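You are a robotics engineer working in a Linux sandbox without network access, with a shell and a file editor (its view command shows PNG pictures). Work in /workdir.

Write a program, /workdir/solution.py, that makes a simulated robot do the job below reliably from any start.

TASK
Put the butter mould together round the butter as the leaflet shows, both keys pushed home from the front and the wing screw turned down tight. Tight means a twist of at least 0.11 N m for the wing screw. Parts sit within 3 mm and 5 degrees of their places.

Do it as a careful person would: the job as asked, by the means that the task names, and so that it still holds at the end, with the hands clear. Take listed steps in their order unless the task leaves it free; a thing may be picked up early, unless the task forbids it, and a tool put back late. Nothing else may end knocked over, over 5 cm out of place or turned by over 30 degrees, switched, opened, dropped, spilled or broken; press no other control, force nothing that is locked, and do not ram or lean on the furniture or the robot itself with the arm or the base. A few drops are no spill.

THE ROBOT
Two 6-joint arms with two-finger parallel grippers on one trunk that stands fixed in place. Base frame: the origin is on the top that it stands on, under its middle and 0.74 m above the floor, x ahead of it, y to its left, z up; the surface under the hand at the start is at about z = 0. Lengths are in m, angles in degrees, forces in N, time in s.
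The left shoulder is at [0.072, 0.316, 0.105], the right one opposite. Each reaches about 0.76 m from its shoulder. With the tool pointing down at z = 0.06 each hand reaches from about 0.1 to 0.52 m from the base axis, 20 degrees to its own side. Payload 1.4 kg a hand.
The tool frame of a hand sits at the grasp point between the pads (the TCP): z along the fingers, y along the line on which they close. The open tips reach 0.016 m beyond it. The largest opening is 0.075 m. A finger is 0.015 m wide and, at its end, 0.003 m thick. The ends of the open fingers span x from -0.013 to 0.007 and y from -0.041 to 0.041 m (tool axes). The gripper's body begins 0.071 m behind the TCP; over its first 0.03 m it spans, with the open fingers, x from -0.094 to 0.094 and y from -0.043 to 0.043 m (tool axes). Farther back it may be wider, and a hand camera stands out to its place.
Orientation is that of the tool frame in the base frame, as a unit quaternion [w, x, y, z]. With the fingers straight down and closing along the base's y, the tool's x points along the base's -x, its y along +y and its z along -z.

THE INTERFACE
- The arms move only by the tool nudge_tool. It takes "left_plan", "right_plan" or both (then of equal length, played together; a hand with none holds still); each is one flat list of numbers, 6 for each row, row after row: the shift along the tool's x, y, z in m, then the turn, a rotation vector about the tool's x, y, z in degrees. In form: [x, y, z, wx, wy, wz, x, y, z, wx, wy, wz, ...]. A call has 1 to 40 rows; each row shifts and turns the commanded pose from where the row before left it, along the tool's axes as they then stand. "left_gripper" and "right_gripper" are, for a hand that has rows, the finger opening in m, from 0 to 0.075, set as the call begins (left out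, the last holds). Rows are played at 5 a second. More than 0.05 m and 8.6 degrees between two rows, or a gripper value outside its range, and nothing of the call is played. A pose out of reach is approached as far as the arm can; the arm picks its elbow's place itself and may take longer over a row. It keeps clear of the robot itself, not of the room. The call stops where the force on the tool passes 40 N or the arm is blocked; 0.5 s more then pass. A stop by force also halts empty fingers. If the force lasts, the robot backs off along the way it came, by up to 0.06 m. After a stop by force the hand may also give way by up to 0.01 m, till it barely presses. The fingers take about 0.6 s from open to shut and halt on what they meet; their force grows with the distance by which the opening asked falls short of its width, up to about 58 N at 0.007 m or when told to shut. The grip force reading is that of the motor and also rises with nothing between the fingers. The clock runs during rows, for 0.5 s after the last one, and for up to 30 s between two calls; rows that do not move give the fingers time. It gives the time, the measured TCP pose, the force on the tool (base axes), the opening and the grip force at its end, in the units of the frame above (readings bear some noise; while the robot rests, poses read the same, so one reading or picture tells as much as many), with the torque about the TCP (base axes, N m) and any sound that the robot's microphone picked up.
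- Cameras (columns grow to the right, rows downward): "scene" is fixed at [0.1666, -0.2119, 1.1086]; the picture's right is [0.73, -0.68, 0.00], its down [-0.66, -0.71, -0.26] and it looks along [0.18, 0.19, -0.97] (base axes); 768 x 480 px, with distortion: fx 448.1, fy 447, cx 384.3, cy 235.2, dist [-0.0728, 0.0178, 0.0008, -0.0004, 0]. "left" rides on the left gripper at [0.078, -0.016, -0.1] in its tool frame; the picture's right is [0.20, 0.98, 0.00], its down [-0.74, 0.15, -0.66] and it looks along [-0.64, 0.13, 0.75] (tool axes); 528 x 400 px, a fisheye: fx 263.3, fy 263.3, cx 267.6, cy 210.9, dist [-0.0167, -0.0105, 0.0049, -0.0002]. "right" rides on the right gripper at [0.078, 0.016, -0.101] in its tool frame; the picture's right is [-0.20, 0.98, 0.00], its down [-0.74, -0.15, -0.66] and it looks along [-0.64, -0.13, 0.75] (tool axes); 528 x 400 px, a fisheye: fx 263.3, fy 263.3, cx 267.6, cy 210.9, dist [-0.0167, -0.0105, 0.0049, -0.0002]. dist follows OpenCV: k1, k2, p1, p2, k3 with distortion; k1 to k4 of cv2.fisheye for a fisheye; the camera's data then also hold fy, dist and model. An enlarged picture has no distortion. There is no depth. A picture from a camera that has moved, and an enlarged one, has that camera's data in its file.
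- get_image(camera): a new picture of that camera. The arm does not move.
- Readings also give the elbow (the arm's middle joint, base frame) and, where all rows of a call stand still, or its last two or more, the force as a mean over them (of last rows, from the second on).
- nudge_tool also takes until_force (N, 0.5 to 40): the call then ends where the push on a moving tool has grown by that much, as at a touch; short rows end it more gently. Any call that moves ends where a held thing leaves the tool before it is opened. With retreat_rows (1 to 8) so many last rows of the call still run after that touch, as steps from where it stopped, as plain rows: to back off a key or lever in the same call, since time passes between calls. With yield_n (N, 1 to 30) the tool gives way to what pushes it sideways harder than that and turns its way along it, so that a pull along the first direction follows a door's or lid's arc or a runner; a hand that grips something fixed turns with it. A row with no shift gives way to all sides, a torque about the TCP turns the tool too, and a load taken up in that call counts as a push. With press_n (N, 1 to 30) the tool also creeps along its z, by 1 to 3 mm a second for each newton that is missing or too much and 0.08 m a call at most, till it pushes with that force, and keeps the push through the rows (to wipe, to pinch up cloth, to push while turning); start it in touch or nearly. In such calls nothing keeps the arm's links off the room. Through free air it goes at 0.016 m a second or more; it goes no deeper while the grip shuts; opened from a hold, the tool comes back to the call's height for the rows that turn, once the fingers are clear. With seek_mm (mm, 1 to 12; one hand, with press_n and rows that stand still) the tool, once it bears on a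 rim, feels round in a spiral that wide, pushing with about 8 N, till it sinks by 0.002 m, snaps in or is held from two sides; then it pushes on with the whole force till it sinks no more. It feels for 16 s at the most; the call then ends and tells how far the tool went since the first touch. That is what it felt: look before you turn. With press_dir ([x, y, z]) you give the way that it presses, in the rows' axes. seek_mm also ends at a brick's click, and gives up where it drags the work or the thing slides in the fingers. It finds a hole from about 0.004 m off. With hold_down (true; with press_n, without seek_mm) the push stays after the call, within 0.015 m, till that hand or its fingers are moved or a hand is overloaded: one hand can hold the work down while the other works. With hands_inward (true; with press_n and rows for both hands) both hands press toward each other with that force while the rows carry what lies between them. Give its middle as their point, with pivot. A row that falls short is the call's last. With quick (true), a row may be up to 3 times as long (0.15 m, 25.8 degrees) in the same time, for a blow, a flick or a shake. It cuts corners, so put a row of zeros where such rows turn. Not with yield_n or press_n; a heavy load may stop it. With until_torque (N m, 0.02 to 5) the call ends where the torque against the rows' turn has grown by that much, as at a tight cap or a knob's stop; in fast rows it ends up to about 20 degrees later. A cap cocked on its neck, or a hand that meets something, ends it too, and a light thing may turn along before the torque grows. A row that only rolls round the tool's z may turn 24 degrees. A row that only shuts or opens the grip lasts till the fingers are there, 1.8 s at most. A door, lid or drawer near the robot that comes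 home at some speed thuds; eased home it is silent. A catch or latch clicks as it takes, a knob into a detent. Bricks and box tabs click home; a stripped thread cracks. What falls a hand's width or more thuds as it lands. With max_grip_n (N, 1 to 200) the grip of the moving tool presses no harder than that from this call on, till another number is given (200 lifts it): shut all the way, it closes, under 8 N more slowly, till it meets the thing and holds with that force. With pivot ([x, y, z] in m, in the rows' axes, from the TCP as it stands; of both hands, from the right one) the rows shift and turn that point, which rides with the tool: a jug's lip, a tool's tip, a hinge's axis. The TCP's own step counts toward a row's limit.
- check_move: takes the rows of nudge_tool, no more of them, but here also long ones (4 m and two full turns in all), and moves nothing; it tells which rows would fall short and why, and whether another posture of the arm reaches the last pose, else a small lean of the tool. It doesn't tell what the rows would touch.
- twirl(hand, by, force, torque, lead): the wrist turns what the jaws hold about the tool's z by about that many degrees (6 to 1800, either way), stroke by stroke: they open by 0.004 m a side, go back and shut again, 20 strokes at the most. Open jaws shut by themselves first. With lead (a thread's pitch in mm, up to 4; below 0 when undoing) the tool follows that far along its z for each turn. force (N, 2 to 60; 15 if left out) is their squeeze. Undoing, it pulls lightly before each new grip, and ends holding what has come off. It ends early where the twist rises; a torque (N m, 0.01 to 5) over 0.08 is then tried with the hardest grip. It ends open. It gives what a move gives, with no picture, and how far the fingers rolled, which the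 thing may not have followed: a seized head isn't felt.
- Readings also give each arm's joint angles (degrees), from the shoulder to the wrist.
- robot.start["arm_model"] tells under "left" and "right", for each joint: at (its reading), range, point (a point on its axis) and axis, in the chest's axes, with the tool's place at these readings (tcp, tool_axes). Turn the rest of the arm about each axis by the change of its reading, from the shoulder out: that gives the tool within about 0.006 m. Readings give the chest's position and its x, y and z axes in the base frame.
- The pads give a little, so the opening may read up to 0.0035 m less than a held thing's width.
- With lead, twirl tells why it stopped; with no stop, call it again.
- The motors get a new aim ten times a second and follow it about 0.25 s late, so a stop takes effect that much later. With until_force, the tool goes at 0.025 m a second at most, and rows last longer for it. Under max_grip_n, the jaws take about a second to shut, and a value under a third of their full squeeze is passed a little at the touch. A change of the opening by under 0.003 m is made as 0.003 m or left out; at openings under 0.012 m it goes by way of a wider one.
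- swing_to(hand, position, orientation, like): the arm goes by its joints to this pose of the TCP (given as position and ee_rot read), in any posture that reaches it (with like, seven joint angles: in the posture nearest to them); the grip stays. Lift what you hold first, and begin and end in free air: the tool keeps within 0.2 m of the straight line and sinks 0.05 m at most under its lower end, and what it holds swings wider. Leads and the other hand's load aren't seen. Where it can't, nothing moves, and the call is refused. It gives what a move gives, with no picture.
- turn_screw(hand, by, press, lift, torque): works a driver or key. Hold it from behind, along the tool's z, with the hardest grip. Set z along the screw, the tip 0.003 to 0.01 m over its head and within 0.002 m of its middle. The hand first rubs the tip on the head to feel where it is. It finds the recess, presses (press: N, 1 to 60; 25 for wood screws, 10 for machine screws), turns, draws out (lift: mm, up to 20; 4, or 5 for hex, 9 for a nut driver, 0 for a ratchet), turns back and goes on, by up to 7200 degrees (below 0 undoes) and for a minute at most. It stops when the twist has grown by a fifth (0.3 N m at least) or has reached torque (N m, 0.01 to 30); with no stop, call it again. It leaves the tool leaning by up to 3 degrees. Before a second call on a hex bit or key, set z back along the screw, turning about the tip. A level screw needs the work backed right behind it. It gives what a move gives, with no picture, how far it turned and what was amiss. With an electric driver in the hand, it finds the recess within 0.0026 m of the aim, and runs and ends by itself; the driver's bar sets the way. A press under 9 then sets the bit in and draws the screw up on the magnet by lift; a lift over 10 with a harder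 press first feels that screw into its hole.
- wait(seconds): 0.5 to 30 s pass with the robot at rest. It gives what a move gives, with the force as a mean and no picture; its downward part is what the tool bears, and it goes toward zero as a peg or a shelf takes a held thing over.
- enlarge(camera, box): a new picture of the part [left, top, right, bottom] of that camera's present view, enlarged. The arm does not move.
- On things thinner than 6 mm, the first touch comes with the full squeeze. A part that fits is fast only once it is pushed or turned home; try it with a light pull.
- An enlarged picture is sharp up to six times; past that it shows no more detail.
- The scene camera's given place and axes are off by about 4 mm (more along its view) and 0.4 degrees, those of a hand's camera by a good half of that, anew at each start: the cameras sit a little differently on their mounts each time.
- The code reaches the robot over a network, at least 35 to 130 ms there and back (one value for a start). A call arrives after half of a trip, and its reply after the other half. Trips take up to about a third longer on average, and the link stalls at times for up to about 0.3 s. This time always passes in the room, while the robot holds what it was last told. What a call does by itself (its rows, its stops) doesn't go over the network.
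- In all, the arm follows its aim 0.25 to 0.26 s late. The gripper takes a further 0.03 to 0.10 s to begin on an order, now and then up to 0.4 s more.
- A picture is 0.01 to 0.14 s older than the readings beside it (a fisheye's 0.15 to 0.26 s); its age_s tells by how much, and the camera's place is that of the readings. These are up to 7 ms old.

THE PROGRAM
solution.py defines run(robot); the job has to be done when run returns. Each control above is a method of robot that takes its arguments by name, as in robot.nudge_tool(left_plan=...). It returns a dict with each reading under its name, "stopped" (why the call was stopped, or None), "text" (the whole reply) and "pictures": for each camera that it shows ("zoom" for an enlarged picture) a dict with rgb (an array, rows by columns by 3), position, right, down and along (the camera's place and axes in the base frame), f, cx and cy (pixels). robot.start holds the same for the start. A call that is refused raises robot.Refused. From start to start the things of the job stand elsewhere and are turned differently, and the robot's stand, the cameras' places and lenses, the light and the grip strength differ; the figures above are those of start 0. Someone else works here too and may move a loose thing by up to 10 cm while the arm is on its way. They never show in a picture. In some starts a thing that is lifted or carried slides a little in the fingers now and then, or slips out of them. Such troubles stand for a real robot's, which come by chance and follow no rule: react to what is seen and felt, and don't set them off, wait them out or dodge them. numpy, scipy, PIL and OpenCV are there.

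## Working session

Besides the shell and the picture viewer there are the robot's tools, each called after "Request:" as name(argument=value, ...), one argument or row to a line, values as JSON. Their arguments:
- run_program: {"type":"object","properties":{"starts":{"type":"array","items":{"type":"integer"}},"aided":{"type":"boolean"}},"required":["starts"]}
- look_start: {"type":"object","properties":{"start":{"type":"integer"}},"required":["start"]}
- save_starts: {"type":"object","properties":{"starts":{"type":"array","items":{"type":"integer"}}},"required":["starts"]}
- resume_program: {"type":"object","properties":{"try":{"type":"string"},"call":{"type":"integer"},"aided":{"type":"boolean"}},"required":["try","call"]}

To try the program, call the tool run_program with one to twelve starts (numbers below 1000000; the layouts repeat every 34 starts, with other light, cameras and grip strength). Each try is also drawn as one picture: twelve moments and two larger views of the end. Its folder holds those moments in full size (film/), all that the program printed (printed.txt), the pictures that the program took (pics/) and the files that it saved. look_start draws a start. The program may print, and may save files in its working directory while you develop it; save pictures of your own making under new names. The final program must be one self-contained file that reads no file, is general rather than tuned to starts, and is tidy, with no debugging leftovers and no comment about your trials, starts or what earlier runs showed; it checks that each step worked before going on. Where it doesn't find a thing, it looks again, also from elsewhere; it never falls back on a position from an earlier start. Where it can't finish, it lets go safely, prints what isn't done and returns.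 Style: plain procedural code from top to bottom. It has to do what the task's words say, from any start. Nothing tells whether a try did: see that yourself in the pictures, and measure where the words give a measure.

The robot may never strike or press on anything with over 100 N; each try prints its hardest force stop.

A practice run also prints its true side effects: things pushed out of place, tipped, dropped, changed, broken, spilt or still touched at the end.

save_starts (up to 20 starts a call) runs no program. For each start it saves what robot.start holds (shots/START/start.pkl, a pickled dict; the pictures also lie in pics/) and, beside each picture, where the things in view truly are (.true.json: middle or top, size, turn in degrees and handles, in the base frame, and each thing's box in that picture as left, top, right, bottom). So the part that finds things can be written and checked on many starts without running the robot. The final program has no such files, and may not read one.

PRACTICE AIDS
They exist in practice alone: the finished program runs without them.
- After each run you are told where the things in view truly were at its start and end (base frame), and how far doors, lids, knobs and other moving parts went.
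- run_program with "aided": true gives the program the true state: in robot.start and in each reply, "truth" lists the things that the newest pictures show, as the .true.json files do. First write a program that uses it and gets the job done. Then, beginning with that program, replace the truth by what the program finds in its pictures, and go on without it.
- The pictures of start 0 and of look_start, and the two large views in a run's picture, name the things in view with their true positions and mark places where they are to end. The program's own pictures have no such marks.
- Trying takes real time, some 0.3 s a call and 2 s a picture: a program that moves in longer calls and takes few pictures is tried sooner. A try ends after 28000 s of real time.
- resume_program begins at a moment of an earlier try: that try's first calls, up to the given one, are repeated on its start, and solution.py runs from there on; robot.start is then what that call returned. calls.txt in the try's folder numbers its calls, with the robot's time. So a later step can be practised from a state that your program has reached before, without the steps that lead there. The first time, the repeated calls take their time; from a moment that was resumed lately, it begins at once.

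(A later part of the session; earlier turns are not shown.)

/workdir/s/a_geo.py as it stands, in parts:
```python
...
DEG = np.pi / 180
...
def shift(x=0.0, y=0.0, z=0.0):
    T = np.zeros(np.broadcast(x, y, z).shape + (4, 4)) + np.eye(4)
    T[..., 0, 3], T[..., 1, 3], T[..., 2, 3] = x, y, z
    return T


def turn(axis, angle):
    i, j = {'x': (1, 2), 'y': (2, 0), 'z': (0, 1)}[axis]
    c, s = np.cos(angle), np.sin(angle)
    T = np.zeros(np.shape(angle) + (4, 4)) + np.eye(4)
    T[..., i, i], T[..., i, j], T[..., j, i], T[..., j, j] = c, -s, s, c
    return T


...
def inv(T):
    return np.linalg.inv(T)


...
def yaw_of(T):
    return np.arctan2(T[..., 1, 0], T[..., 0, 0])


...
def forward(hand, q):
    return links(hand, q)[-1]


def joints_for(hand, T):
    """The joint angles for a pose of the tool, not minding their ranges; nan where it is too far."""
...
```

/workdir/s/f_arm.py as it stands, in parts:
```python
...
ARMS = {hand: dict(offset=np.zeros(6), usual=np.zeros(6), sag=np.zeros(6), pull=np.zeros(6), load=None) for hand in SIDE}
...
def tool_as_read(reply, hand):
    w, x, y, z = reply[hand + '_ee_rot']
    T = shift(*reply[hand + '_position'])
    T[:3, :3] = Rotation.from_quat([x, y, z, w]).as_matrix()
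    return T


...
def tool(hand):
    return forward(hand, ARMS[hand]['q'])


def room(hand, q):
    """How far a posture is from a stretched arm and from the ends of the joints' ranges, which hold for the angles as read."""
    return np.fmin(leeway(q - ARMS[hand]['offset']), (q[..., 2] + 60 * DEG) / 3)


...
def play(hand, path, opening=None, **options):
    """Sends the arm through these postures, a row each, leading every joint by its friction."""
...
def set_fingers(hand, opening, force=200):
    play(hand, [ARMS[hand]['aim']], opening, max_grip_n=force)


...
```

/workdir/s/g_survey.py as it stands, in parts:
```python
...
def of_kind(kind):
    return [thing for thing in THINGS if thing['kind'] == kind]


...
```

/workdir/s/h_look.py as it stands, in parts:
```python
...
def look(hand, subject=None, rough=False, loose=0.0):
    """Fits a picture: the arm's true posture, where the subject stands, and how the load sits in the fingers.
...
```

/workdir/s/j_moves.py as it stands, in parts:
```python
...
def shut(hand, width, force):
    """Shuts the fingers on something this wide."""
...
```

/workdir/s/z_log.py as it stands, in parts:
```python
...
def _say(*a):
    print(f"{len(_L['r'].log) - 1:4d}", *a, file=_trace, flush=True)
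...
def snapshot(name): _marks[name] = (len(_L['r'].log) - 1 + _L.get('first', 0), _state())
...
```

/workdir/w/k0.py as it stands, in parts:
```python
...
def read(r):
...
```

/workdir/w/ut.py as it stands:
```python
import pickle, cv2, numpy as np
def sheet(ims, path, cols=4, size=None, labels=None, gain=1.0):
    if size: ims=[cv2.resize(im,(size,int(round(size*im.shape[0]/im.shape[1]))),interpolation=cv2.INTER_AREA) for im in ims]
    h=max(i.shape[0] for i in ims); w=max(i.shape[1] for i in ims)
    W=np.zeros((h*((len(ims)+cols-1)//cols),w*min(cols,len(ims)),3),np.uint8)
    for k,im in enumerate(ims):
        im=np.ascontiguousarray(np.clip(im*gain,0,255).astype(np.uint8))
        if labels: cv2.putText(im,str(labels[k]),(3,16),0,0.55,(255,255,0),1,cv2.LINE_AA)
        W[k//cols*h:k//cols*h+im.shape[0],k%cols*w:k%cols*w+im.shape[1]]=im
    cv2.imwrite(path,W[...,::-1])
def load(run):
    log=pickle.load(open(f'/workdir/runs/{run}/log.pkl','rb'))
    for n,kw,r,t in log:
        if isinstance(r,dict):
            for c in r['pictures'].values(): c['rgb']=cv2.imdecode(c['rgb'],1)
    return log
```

View /workdir/w/a.png

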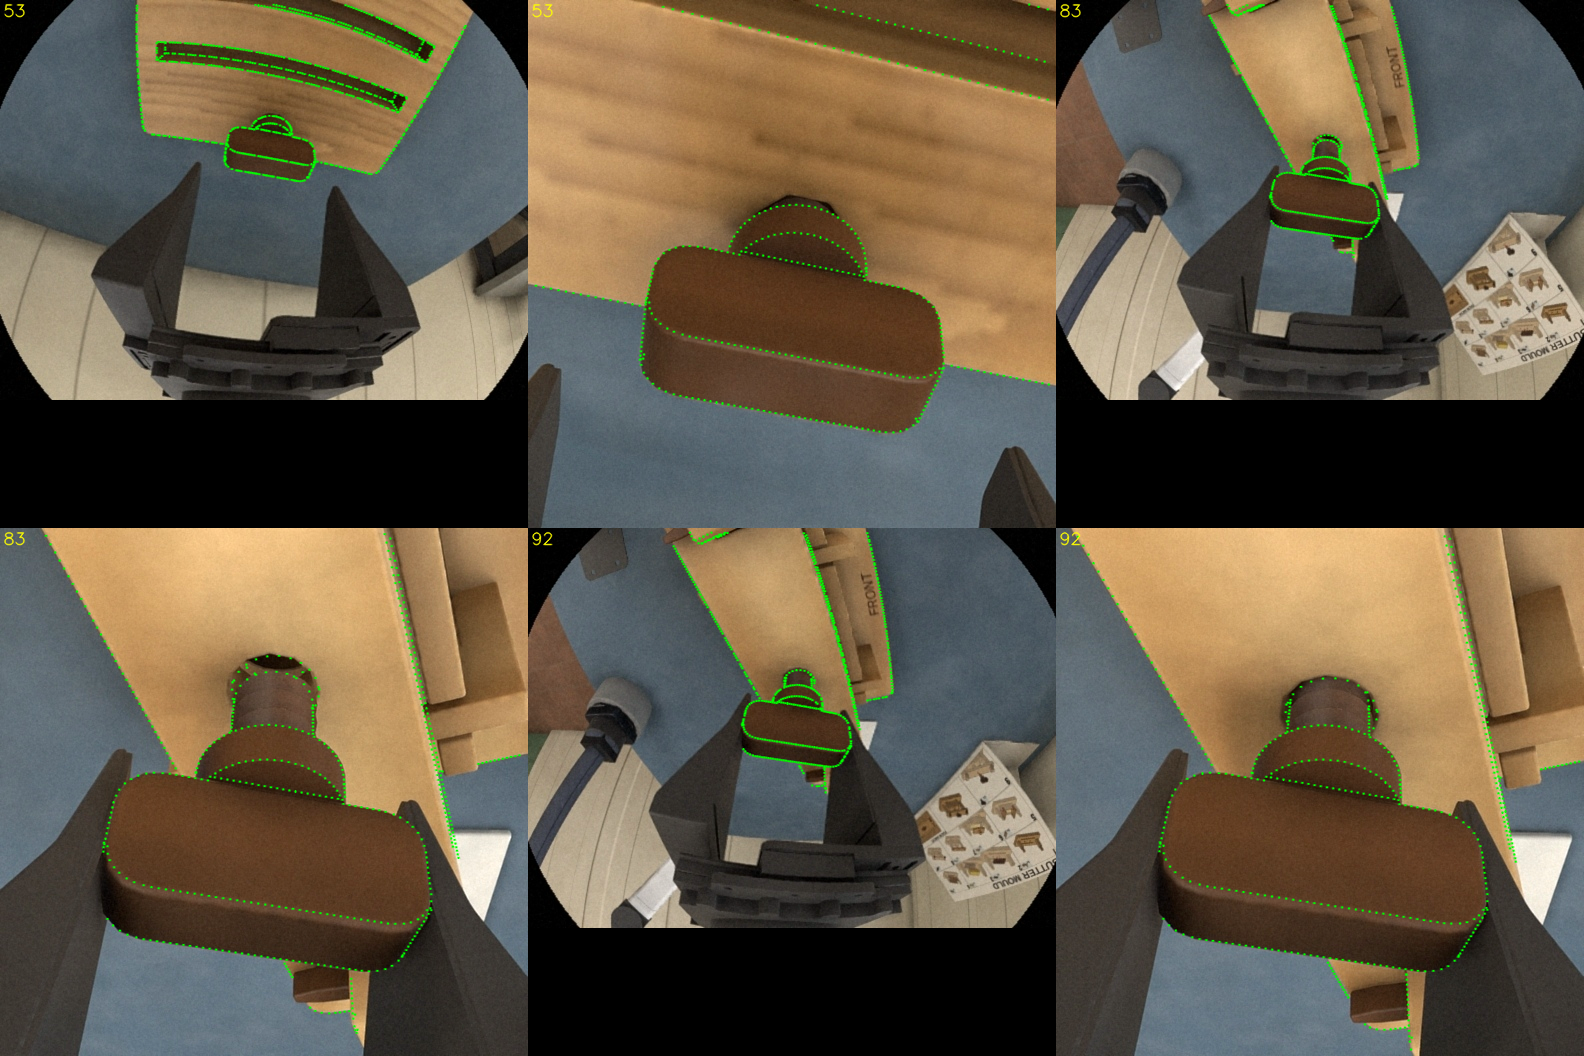

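```bash
cd /workdir && cat > w/x5.py <<'E'
def circle(hand, axis, T, angles, sink):
    return joints_for(hand, axis @ shift(z=-sink) @ turn('z', -angles) @ inv(axis) @ T)
def tell(hand, r):
    arm = ARMS[hand]; T = tool_as_read(r, hand)
    _say('   lag', (joints_for(hand, arm['command']) - joints_for(hand, T)) / DEG, 'T', r[hand + '_wrist_torque'], 'F', r[hand + '_wrist_force'], 'gap', r[hand + '_finger_gap'], r[hand + '_gripper_force'])
def finish():
    hand = 'left'; arm = ARMS[hand]; bar = of_kind('bar')[0]; base = of_kind('base')[0]; screw = arm['load']
    a = np.arange(0, 181, 6) * DEG
    q = circle(hand, bar['pose'], shift(z=0.002) @ forward(hand, arm['aim']), a, 0 * a); ok = np.cumprod(room(hand, q) > 1.5 * DEG).astype(bool)
    _say('first', a[ok][-1] / DEG); tell(hand, play(hand, q[ok]))
    look(hand, bar)
    screw.update(pose=tool(hand) @ arm['held'], on=base); arm['load'] = None
    set_fingers(hand, 0.072)
    look(hand, screw, False, 1.5)
    for stroke in range(12):
        rel = inv(bar['pose']) @ screw['pose']; yaw = yaw_of(rel)
        T = bar['pose'] @ shift(z=0.038) @ turn('z', yaw + np.array([0.5, 1.5]) * np.pi) @ turn('x', np.pi)
        q = joints_for(hand, T); k = np.argmin(np.where(room(hand, q) > 0.5 * DEG, q[:, 5], 9)); T = T[k]
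        back = (joints_for(hand, tool(hand))[5] - q[k, 5])
        way = circle(hand, bar['pose'], T, np.linspace(back, 0, int(abs(back) / (8 * DEG)) + 2), 0)
        _say('stroke', stroke, 'start j6', q[k, 5] / DEG, 'room', room(hand, way).min() / DEG)
        play(hand, list(way) + [way[-1]])
        look(hand, screw, False, 1.0)
        snapshot(f's{stroke}')
        shut(hand, 0.05, 200)
        a = np.arange(0, 226, 7.5) * DEG
        q = circle(hand, bar['pose'], T, a, a / np.pi * 0.0015); ok = np.cumprod(room(hand, q) > 1.5 * DEG).astype(bool); q = q[ok]
        for part in np.array_split(q, 4):
            r = play(hand, part); tell(hand, r)
            if abs(joints_for(hand, arm['command'])[5] - joints_for(hand, tool_as_read(r, hand))[5]) > 2.5 * DEG: return
        screw['pose'] = tool(hand) @ inv(T) @ screw['pose']
        set_fingers(hand, 0.072)
        look(hand, screw, False, 1.5)
E
./mk resume 024_start3 end w/x5.py
```

```text
call 559
```

Request:
resume_program(
  try="024_start3",
  call=559,
)

```text
start 3: the program ran to its end; ended at 665 s after 3 calls; force stops 0; side effects: mould screw is still touched; picture: runs/025_start3/film.png
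truly, at the start (base frame, m): mould base middle [0.427, 0.103, 0.078], turned -163.0 degrees; pattern block middle [0.514, -0.143, 0.006], turned -89.0 degrees; block of butter middle [0.339, -0.143, 0.021], turned 94.0 degrees; pressing block middle [0.441, -0.317, 0.017], turned 161.0 degrees; long side middle [0.452, 0.367, 0.037], turned -84.0 degrees; end board middle [0.372, 0.359, 0.033], turned -84.0 degrees; wooden key middle [0.182, -0.159, 0.009], turned -92.0 degrees; long side middle [0.491, 0.371, 0.037], turned -84.0 degrees; end board middle [0.412, 0.363, 0.033], turned -84.0 degrees; wooden key middle [0.318, -0.362, 0.009], turned 80.0 degrees; bridge bar middle [0.137, 0.028, 0.008], turned -69.0 degrees; wing screw middle [0.533, 0.376, 0.032], turned -84.0 degrees; drying block middle [0.453, 0.367, 0.01], turned -84.0 degrees; butter slab middle [0.348, -0.097, 0.003], turned -88.0 degrees; leaflet middle [0.697, -0.275, 0.133], turned -91.0 degrees
truly, at the end (base frame, m): mould base middle [0.276, 0.142, 0.078], turned 109.0 degrees; pressing block middle [0.277, 0.143, 0.093], turned -71.0 degrees; long side middle [0.246, 0.132, 0.056], turned 109.0 degrees; end board middle [0.258, 0.194, 0.06], turned -161.0 degrees; wooden key middle [0.245, 0.238, 0.143], turned 109.0 degrees; long side middle [0.306, 0.152, 0.056], turned 109.0 degrees; end board middle [0.294, 0.09, 0.06], turned 19.0 degrees; wooden key middle [0.309, 0.048, 0.142], turned 108.0 degrees; bridge bar middle [0.276, 0.142, 0.125], turned -71.0 degrees; wing screw middle [0.276, 0.142, 0.15], turned 127.0 degrees; butter slab middle [0.348, -0.097, 0.003], turned -88.0 degrees; drying block middle [0.453, 0.367, 0.01], turned -84.0 degrees
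CRASH KeyError('grip') | run:1718 > _resume:1711 > finish:1736 > _look_after:1687
calls 4 real s 8 cpu 1
```

```bash
cd /workdir && ./tr 025_start3 100 | cut -c1-130
```

```text
 0 first 42.0
 1 lag [0.55 -0.67 0.21 0.57 -0.88 1.02] T [-0.22, 0.03, 0.06] F [1.1, -0.8, -0.3] gap 0.0484 56.8
```

```bash
cd /workdir && sed -i "s/^_L = {}/_L = {'grip': np.eye(4)}/" s/z_log.py && ./mk resume 024_start3 end w/x5.py
```

```text
call 559
```

Request:
resume_program(
  try="024_start3",
  call=559,
)

```text
start 3: the program ran to its end; ended at 858 s after 134 calls; force stops 0; side effects: mould screw is still touched; picture: runs/026_start3/film.png
truly, at the start (base frame, m): mould base middle [0.427, 0.103, 0.078], turned -163.0 degrees; pattern block middle [0.514, -0.143, 0.006], turned -89.0 degrees; block of butter middle [0.339, -0.143, 0.021], turned 94.0 degrees; pressing block middle [0.441, -0.317, 0.017], turned 161.0 degrees; long side middle [0.452, 0.367, 0.037], turned -84.0 degrees; end board middle [0.372, 0.359, 0.033], turned -84.0 degrees; wooden key middle [0.182, -0.159, 0.009], turned -92.0 degrees; long side middle [0.491, 0.371, 0.037], turned -84.0 degrees; end board middle [0.412, 0.363, 0.033], turned -84.0 degrees; wooden key middle [0.318, -0.362, 0.009], turned 80.0 degrees; bridge bar middle [0.137, 0.028, 0.008], turned -69.0 degrees; wing screw middle [0.533, 0.376, 0.032], turned -84.0 degrees; drying block middle [0.453, 0.367, 0.01], turned -84.0 degrees; butter slab middle [0.348, -0.097, 0.003], turned -88.0 degrees; leaflet middle [0.697, -0.275, 0.133], turned -91.0 degrees
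truly, at the end (base frame, m): mould base middle [0.275, 0.144, 0.078], turned 104.0 degrees; pressing block middle [0.276, 0.145, 0.093], turned -76.0 degrees; long side middle [0.244, 0.136, 0.056], turned 104.0 degrees; end board middle [0.261, 0.198, 0.06], turned -166.0 degrees; wooden key middle [0.252, 0.242, 0.142], turned 105.0 degrees; end board middle [0.288, 0.09, 0.06], turned 14.0 degrees; wooden key middle [0.299, 0.047, 0.142], turned 105.0 degrees; bridge bar middle [0.275, 0.145, 0.125], turned -77.0 degrees; wing screw middle [0.275, 0.145, 0.138], turned 163.0 degrees; butter slab middle [0.348, -0.097, 0.003], turned -88.0 degrees; drying block middle [0.453, 0.367, 0.01], turned -84.0 degrees
calls 135 real s 382 cpu 4
```

```bash
cd /workdir && ./tr 026_start3 100 | cut -c1-130
```

```text
 0 first 42.0
 1 lag [0.53 -0.65 0.12 0.64 -0.88 1.] T [-0.2, 0.0, 0.06] F [2.0, -0.7, 0.2] gap 0.0484 56.4
 3 l bar m0.70/319 shift [-2.3 -1.9 -0.8] | load m0.77/400 slip [7.6 0. 36.2] [123.1 -123. -8.8]
 6 l screw m0.78/419 shift [-0.9 -1. 0.7] at (-0.3,1.5,122.5,17.9)
 6 stroke 0 start j6 -64.00251140136646 room 7.601508961082731
 9 l screw m0.77/409 shift [-1.4 2. 1.6] at (0.1,1.2,122.3,18.0)
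 10 gap 47.8
 11 lag [0.09 0.67 -0.44 0.46 -0.69 0.89] T [-0.34, -0.09, 0.07] F [0.2, 1.5, 1.2] gap 0.0478 56.8
 12 lag [0.17 -0.49 0.79 -0.04 -0.55 1.] T [0.13, 0.09, 0.04] F [4.7, -2.7, 5.1] gap 0.0478 57.2
 13 lag [0.32 -0.47 0.89 -0.19 -0.26 0.87] T [0.28, 0.22, 0.08] F [3.9, -3.9, 5.8] gap 0.0478 57.1
 14 lag [0.99 -0.57 0.91 0.66 -0.08 0.27] T [0.2, 0.12, 0.12] F [0.1, -3.8, 2.5] gap 0.0478 56.9
 17 l screw m0.75/412 shift [0.5 -1.1 2.3] at (-0.3,-1.8,121.8,-177.5)
 17 stroke 1 start j6 -50.099371243715346 room 8.13705454639943
 20 l screw m0.81/412 shift [0.6 1.9 0.9] at (0.3,-1.2,121.6,-177.9)
 21 gap 47.8
 22 lag [0.17 0.61 -0.62 0.66 -0.73 1.] T [-0.29, -0.04, 0.09] F [-3.3, 3.1, -0.3] gap 0.0478 56.7
 23 lag [0.25 -0.64 0.6 -0.31 -0.48 0.85] T [-0.07, 0.09, 0.1] F [0.7, -0.6, 0.2] gap 0.0478 56.6
 24 lag [0.35 -0.61 0.67 -0.26 -0.44 0.87] T [0.13, 0.16, 0.1] F [4.1, -2.7, 3.9] gap 0.0478 56.4
 25 lag [0.98 -0.86 0.89 0.46 -0.11 0.27] T [0.45, 0.18, 0.1] F [0.7, -4.8, 3.0] gap 0.0478 57.0
 28 l screw m0.75/412 shift [1.2 -0.3 1.9] at (0.1,-1.5,120.6,1.4)
 28 stroke 2 start j6 -49.12077653362886 room 8.075144476626134
 31 l screw m0.82/411 shift [0.5 2.1 0.8] at (0.5,-1.3,120.4,1.2)
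 32 gap 48.0
 33 lag [0.15 0.39 -0.37 0.46 -0.77 0.4] T [-0.17, 0.04, 0.1] F [-0.7, 2.7, 0.7] gap 0.048 56.9
 34 lag [0.26 -0.7 0.71 -0.25 -0.44 0.96] T [0.0, 0.1, 0.05] F [3.9, -2.4, 3.7] gap 0.048 57.2
 35 lag [0.32 -0.23 0.35 0.26 -0.53 0.64] T [0.29, 0.15, 0.09] F [3.9, -3.3, 4.1] gap 0.048 56.6
 36 lag [1.13 -0.84 0.99 0.5 -0.18 0.45] T [0.18, 0.2, 0.07] F [2.2, -5.4, 6.1] gap 0.048 57.4
 39 l screw m0.32/419 shift [0.4 -0.8 -1.3] at (-0.5,1.8,122.6,-178.8)
 39 stroke 3 start j6 -49.05954565348008 room 7.971445599146214
 42 l screw m0.76/407 shift [-0.7 2.2 4.5] at (0.8,0.9,120.7,-179.5)
 43 gap 48.2
 44 lag [0.12 0.76 -0.41 0.33 -0.43 0.58] T [-0.29, -0.03, 0.08] F [-4.2, 4.2, 0.0] gap 0.0482 57.0
 45 lag [0.19 -0.04 0.54 -0.21 -0.3 0.81] T [0.14, 0.25, 0.08] F [4.1, -3.9, 6.3] gap 0.0482 57.2
 46 lag [0.34 -0.18 0.78 -0.35 -0.28 0.4] T [0.26, 0.15, 0.06] F [4.0, -4.3, 6.3] gap 0.0482 56.7
 47 lag [1.16 -0.55 1.11 0.3 0.37 0.65] T [0.09, 0.11, 0.09] F [1.2, -3.9, 3.8] gap 0.0482 56.9
 50 l screw m0.63/417 shift [1.3 -0.7 2.1] at (0.6,-1.7,120.6,-0.7)
 50 stroke 4 start j6 -47.31000552776798 room 8.13880919320693
 53 l screw m0.76/408 shift [1.1 1.8 2.5] at (0.5,0.5,119.2,-0.3)
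 54 gap 48.2
 55 lag [0.22 0.81 -0.8 0.76 -0.71 0.56] T [-0.06, 0.08, 0.11] F [-4.5, 3.6, -0.6] gap 0.0482 56.9
 56 lag [0.3 -0.45 0.46 -0.11 -0.49 0.83] T [0.08, 0.12, 0.12] F [4.1, -3.5, 4.0] gap 0.0482 56.6
 57 lag [0.39 -0.13 0.35 0.03 -0.6 0.28] T [0.33, 0.25, 0.06] F [3.9, -5.1, 5.8] gap 0.0482 56.8
 58 lag [1.19 -0.57 0.69 0.55 0.11 -0.03] T [0.56, 0.36, 0.14] F [2.8, -6.9, 5.5] gap 0.0482 56.3
 61 l screw m0.78/404 shift [0.5 0. 1.9] at (-0.5,-1.6,117.8,178.5)
 61 stroke 5 start j6 -46.692769009109995 room 7.900215326458407
 64 l screw m0.83/399 shift [-0.3 1.6 1.2] at (0.2,-1.1,117.4,178.4)
 65 gap 48.4
 66 lag [0.04 0.58 -0.71 0.58 -0.74 0.81] T [-0.12, -0.04, 0.09] F [-4.9, 3.0, 0.1] gap 0.0484 56.7
 67 lag [0.07 -0.59 0.53 -0.32 -0.6 0.68] T [0.03, -0.03, 0.13] F [-0.5, 0.4, 0.8] gap 0.0484 56.9
 68 lag [0.07 -0.6 0.67 -0.31 -0.51 0.44] T [0.12, 0.13, 0.06] F [3.9, -3.0, 2.9] gap 0.0484 56.9
 69 lag [0.81 -0.55 0.65 0.71 0.05 -0.2] T [0.48, 0.27, 0.12] F [4.1, -7.0, 5.1] gap 0.0482 56.4
 72 l screw m0.76/399 shift [-0.4 -0.2 1.9] at (-0.1,-1.2,116.7,-2.6)
 72 stroke 6 start j6 -45.80955082568428 room 8.112489149757891
 75 l screw m0.83/400 shift [-0. 1.7 0.8] at (0.3,-1.2,116.5,-2.8)
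 76 gap 48.4
 77 lag [-0. 0.54 -0.58 0.55 -0.95 0.45] T [-0.19, -0.07, 0.05] F [-3.1, 3.5, -0.3] gap 0.0484 57.0
 78 lag [0.06 -0.38 0.44 -0.11 -0.56 0.66] T [0.09, 0.12, 0.1] F [0.0, -2.0, 1.6] gap 0.0484 56.4
 79 lag [0.29 -0.49 0.63 -0.29 -0.53 0.39] T [0.0, 0.03, 0.12] F [2.9, -4.5, 5.1] gap 0.0484 57.1
 80 lag [0.97 -0.41 0.56 0.66 -0.11 -0.1] T [0.22, 0.17, 0.09] F [-0.1, -3.9, 1.3] gap 0.0484 56.8
 83 l screw m0.77/403 shift [1.4 -0.4 1.8] at (-0.2,-1.1,115.6,176.4)
 83 stroke 7 start j6 -44.876847851175576 room 8.118545834988769
 86 l screw m0.81/401 shift [0.8 1.3 0.4] at (0.1,-1.2,115.4,176.3)
 87 gap 48.8
 88 lag [0.06 0.66 -0.83 1.06 -0.72 0.52] T [-0.01, 0.07, 0.07] F [-0.7, 1.2, 0.1] gap 0.0488 57.5
 89 lag [0.1 -0.54 0.53 -0.04 -0.85 0.53] T [-0.1, 0.01, 0.09] F [1.0, -0.3, 0.2] gap 0.0488 57.1
 90 lag [0.3 -0.31 0.39 0.09 -0.78 0.39] T [0.18, 0.23, 0.09] F [3.7, -4.4, 4.4] gap 0.0488 56.9
 91 lag [0.74 -0.79 0.88 0.46 -0.53 0.73] T [0.65, 0.29, 0.15] F [2.8, -5.9, 3.4] gap 0.0488 56.9
 94 l screw m0.77/400 shift [1.4 0.1 1.8] at (-0.1,-1.0,114.6,-4.0)
 94 stroke 8 start j6 -44.5309006048381 room 8.04617167161274
 97 l screw m0.83/396 shift [0.3 1.4 0.9] at (0.3,-1.1,114.5,-4.0)
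 98 gap 48.8
 99 lag [-0.03 0.45 -0.53 0.58 -0.95 0.43] T [-0.14, 0.02, 0.11] F [-3.4, 2.7, -0.4] gap 0.0488 56.7
 100 lag [0.04 -0.63 0.69 -0.33 -0.73 0.78] T [0.18, 0.14, 0.11] F [4.7, -5.8, 5.0] gap 0.0488 57.2
 101 lag [0.11 -0.66 0.78 -0.34 -0.79 0.68] T [-0.04, -0.01, 0.09] F [2.1, -1.3, 1.5] gap 0.0488 57.0
 102 lag [0.92 -0.58 0.73 0.54 -0.08 -0.15] T [0.53, 0.27, 0.11] F [2.4, -7.0, 4.6] gap 0.0488 56.3
 105 l screw m0.76/406 shift [0.6 0.1 2.1] at (0.1,-1.2,113.9,-177.9)
 105 stroke 9 start j6 -50.098998609224665 room 8.084069141765351
 108 l screw m0.81/395 shift [1. 1.6 0.9] at (0.3,-1.1,113.6,-178.0)
 109 gap 48.8
 110 lag [0.05 0.53 -0.67 0.67 -0.88 0.42] T [-0.27, -0.1, 0.1] F [-6.3, 4.5, -0.7] gap 0.0488 57.1
 111 lag [0.07 -0.43 0.41 -0.06 -0.78 0.57] T [0.03, 0.07, 0.13] F [1.4, -0.5, 2.6] gap 0.0488 57.0
 112 lag [-0.04 -0.69 0.78 -0.36 -0.89 0.28] T [0.0, -0.05, 0.1] F [1.4, -1.5, 0.7] gap 0.0488 56.9
 113 lag [0.83 -0.82 0.89 0.43 -0.21 0.11] T [0.32, 0.15, 0.11] F [3.1, -5.6, 4.5] gap 0.0488 57.4
 116 l screw m0.75/405 shift [0.8 -0.4 1.6] at (-0.0,-1.1,112.7,0.8)
 116 stroke 10 start j6 -48.96829907235963 room 8.111364004850667
 119 l screw m0.81/398 shift [0.6 1.6 1.] at (0.4,-1.0,112.6,0.7)
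 120 gap 48.8
 121 lag [-0.04 0.44 -0.37 0.66 -0.86 0.53] T [-0.19, -0.04, 0.14] F [0.8, -0.5, 0.9] gap 0.0488 57.1
 122 lag [0.26 -0.4 0.55 -0.06 -0.73 0.52] T [0.12, 0.15, 0.09] F [5.5, -4.3, 5.0] gap 0.0488 57.0
 123 lag [0.14 -0.59 0.85 -0.48 -0.89 0.31] T [0.3, 0.23, 0.02] F [3.9, -4.8, 5.2] gap 0.0488 56.9
 124 lag [0.68 -0.55 0.82 0.36 -0.5 -0.42] T [0.7, 0.43, 0.07] F [2.3, -9.2, 6.8] gap 0.0488 57.3
 127 l screw m0.33/394 shift [-1.3 -0.5 1.4] at (0.6,3.0,112.8,-179.6)
 127 stroke 11 start j6 -48.61511727320313 room 8.099932917306337
 130 l screw m0.81/395 shift [-1.9 1.1 1.8] at (0.5,-0.6,111.9,179.6)
 131 gap 48.8
 132 lag [0.03 0.35 -0.25 0.5 -0.57 0.27] T [0.0, 0.03, 0.15] F [-5.2, 2.8, 0.4] gap 0.0488 56.7
 133 lag [0.05 -0.48 0.66 -0.08 -0.74 0.44] T [-0.06, 0.0, 0.07] F [-0.8, 0.8, 0.3] gap 0.0488 56.9
 134 lag [-0.33 -0.2 0.63 0.33 -1.09 6.11] T [-0.03, 0.17, 1.08] F [1.9, -2.5, 4.3] gap 0.049 57.1
```

```bash
cd /workdir
python3 - <<'E'
exec(open('/workdir/w/env.py').read())
log=load('026_start3'); print(log[134][2]['text'][:900]); print(log[134][2].keys())
E
cat > w/x6.py <<'E'
def circle(hand, axis, T, angles, sink):
    return joints_for(hand, axis @ shift(z=-sink) @ turn('z', -angles) @ inv(axis) @ T)
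def finish():
    hand = 'left'; arm = ARMS[hand]; bar = of_kind('bar')[0]
    shut(hand, 0.05, 200); T = forward(hand, arm['aim'])
    a = np.arange(0, 76, 7.5) * DEG
    play(hand, circle(hand, bar['pose'], T, a, 0 * a)); o = []
    for a in np.arange(77, 160, 2):
        r = play(hand, [circle(hand, bar['pose'], T, a * DEG, 0)]); t = r[hand + '_wrist_torque'][2]
        o.append(f"{a}:{-yaw_of(inv(T) @ tool(hand)) / -DEG:.1f}:{t}")
        if t > 0.6: break
    _say(*o)
    set_fingers(hand, 0.072)
    look(hand, of_kind('screw')[0], False, 1.5)
E
./mk resume 026_start3 s11 w/x6.py
```

```text
t: 858.3
left_position: [0.2656, 0.1341, 0.155]
left_ee_rot: [0.045, 0.796, 0.602, -0.034]
left_wrist_force: [1.9, -2.5, 4.3]
left_wrist_torque: [-0.03, 0.17, 1.08]
left_finger_gap: 0.049
left_gripper_force: 57.1
left_joint angles: [44.3, -1.2, 0.0, 98.2, 78.6, 85.3, -61.4]
left_elbow: [0.07, 0.2898, 0.3689]
right_position: [0.2251, -0.3829, 0.2436]
right_ee_rot: [0.265, 0.228, 0.934, -0.073]
right_wrist_force: [0.5, 0.0, -0.2]
right_wrist_torque: [-0.03, 0.01, -0.02]
right_finger_gap: 0.022
right_gripper_force: 0.1
right_joint angles: [-25.3, -30.8, 0.0, 101.1, 77.8, 92.0, 1.6]
right_elbow: [-0.0439, -0.251, 0.3319]
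left joints allow a turn about the tool's z of: [50.0, -200.0]
chest position: [0.0001, -0.0001, 0.1051]
chest axes: [[1.0, 0.0, 0.0], [0.0, 1.0, 0.0], [0.0, 0.0, 1.0]]
dict_keys(['stopped', 'text', 't', 'left_position', 'left_ee_rot', 'left_wrist_force', 'left_wrist_torque', 'left_finger_gap', 'left_gripper_force', 'left_joint angles', 'left_elbow', 'right_position', 'right_ee_rot', 'right_wrist_force', 'right_wrist_torque', 'right_finger_gap', 'right_gripper_force', 'right_joint angles', 'right_elbow', "left joints allow a turn about the tool's z of", 'chest position', 'chest axes', 'pictures'])
call 689
```

Request:
resume_program(
  try="026_start3",
  call=689,
)

```text
start 3: the program ran to its end; ended at 877 s after 30 calls; force stops 0; side effects: none; picture: runs/027_start3/film.png
truly, at the start (base frame, m): mould base middle [0.427, 0.103, 0.078], turned -163.0 degrees; pattern block middle [0.514, -0.143, 0.006], turned -89.0 degrees; block of butter middle [0.339, -0.143, 0.021], turned 94.0 degrees; pressing block middle [0.441, -0.317, 0.017], turned 161.0 degrees; long side middle [0.452, 0.367, 0.037], turned -84.0 degrees; end board middle [0.372, 0.359, 0.033], turned -84.0 degrees; wooden key middle [0.182, -0.159, 0.009], turned -92.0 degrees; long side middle [0.491, 0.371, 0.037], turned -84.0 degrees; end board middle [0.412, 0.363, 0.033], turned -84.0 degrees; wooden key middle [0.318, -0.362, 0.009], turned 80.0 degrees; bridge bar middle [0.137, 0.028, 0.008], turned -69.0 degrees; wing screw middle [0.533, 0.376, 0.032], turned -84.0 degrees; drying block middle [0.453, 0.367, 0.01], turned -84.0 degrees; butter slab middle [0.348, -0.097, 0.003], turned -88.0 degrees; leaflet middle [0.697, -0.275, 0.133], turned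 -91.0 degrees
truly, at the end (base frame, m): mould base middle [0.276, 0.142, 0.078], turned 109.0 degrees; pressing block middle [0.277, 0.143, 0.093], turned -71.0 degrees; long side middle [0.246, 0.131, 0.056], turned 109.0 degrees; end board middle [0.258, 0.194, 0.06], turned -161.0 degrees; wooden key middle [0.245, 0.238, 0.142], turned 110.0 degrees; long side middle [0.306, 0.152, 0.056], turned 109.0 degrees; end board middle [0.294, 0.09, 0.06], turned 19.0 degrees; wooden key middle [0.309, 0.048, 0.142], turned 111.0 degrees; bridge bar middle [0.276, 0.143, 0.125], turned -71.0 degrees; wing screw middle [0.276, 0.143, 0.138], turned 168.0 degrees; butter slab middle [0.348, -0.097, 0.003], turned -88.0 degrees; drying block middle [0.453, 0.367, 0.01], turned -84.0 degrees
calls 31 real s 61 cpu 1
```

```bash
cd /workdir && cat runs/027_start3/trace.txt
```

```text
   1   gap 48.8
  27 77:77.3:0.11 79:79.3:0.03 81:81.2:0.1 83:83.1:0.08 85:85.1:0.11 87:87.2:0.13 89:89.1:0.07 91:91.2:0.08 93:93.0:0.09 95:95.2:0.11 97:96.8:0.11 99:98.6:0.11 101:100.9:0.14 103:102.7:0.12 105:104.5:0.21 107:106.7:0.18 109:108.3:0.22 111:110.2:0.22 113:111.9:0.2 115:114.2:0.26 117:115.8:0.26 119:118.0:0.26 121:119.9:0.23 123:121.0:0.39 125:121.6:0.77
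  30   look l screw m0.30/375 shift [-1.9 -0.4 -0.5] at (0.2,0.0,111.6,180.0)
```

```bash
cd /workdir
./tr 018_start1 16 | cut -c1-130; cat w/t13.py
```

```text
 34 l base m0.78/1257 shift [0.1 -0. -0.8]
 37 l base m0.78/1273 shift [-0.7 0.3 -0.6]
 39 gap 23.8
 47 l base m0.79/1145 shift [0.4 1.4 -0.3]
 47 base at (350.5,159.5,0.0,-59.7)
 47 STEP pattern block
 47 pick left pattern (216.7,-12.0,0.0,121.4) grip [35. 0. 20.] tilt 15 lean 0
 50 l pattern m0.77/305 shift [-4.6 0.4 3.9]
 53 l pattern m0.74/336 shift [-0.7 -0.5 -3.7]
 56 l pattern m0.78/336 shift [0.2 0.3 -1.3]
 59 l pattern m0.77/336 shift [-0.4 0.7 -0.5]
 61 gap 51.7
 65 l | load m0.67/310 slip [0.8 -0.2 -5.1] [0.2 6.3 0.2]
 65 insert pattern block
 68 l base m0.28/651 shift [-8.5 8.1 5.7] | load m0.66/302 off [8.5 8.7 35.] [-3.2 5.7 -2.8]
 68 TROUBLE insert the base is not where it was
exec(open('/workdir/w/env.py').read())
def world(i):
    THINGS[:]=[dict(kind=t['kind'],pose=t['pose'] if not t['tilt'] else flat(*t['centre'][:2],yaw_of(t['pose']))@resting('screw',LYING_SCREW)) for t in truth(i) if t['kind'] not in('side','end') and (t['kind']!='screw' or t['tilt'])]
    rack=of_kind('rack')[0]
    for kind,y,_ in RACK_SLOTS+(() if of_kind('screw') else (('screw',80.7,0),)): THINGS.append(dict(kind=kind,pose=rack['pose']@shift(0,y*MM,.005),on=rack))
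    ys=[t['pose'][1,3] for t in THINGS]; L=of_kind('leaflet')[0]['pose']
    TABLE['inland']=np.clip(np.minimum(np.minimum(CELLS[...,0]+.1,L[0,3]+.06-CELLS[...,0]),np.minimum(CELLS[...,1]-min(min(ys)-.08,-.45),max(max(ys)+.2,.56)-CELLS[...,1])),0,9)
def fmt(P): return f"({P[0,3]*1e3:.0f},{P[1,3]*1e3:.0f},{yaw_of(P)/DEG:.0f})"
if __name__=='__main__':
  for i in map(int,sys.argv[1:]):
    world(i); base=of_kind('base')[0]; t0=time.time()
    try: way=plan_base(base)
    except Trouble as e: print(i,e); continue
    t1=time.time()-t0
    legs=[g for n,(p,g) in enumerate(way) if n==0 or way[n-1][1]!=g]
    o=f"{i} {fmt(base['pose'])}->{fmt(way[-1][0]) if way else ''} n{len(way)} legs{legs} {t1:.0f}s "
    for n in range(4):
        t=way and in_the_way(base,way)
        if not t: break
        o+=' move '+t['kind']
        try: t['pose']=choose_relay(t,np.ones((2,len(PARTS[t['kind']]['grips']))),[dict(kind='base',pose=p) for p,g in way])[2]
        except Trouble: o+='(!!)'; break
    o+='|'
    if way: base['pose']=way[-1][0]
    for task in STEPS:
        c=[t for t in of_kind(task['kind']) if t.get('on') is not base]
        if not c: continue
        part=c[0]; o+=' '+task['kind'][:3]+':'
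        try:
          for n in range(4):
            onward=onward_merits(part,base,task); ch=choose_grip(part,onward)
            if ch: o+=ch[0][0].upper(); break
            h,g,p=choose_relay(part,onward); o+=h[0]+(f'{p[2,3]*1e3:.0f}' if part['kind']=='butter' else ''); part['pose']=p; part.pop('on',None)
        except Trouble as e: o+='!!'
        part.update(on=base,pose=base['pose']@task['places'][0])
    print(o,f'{time.time()-t0:.0f}s',flush=True)
```

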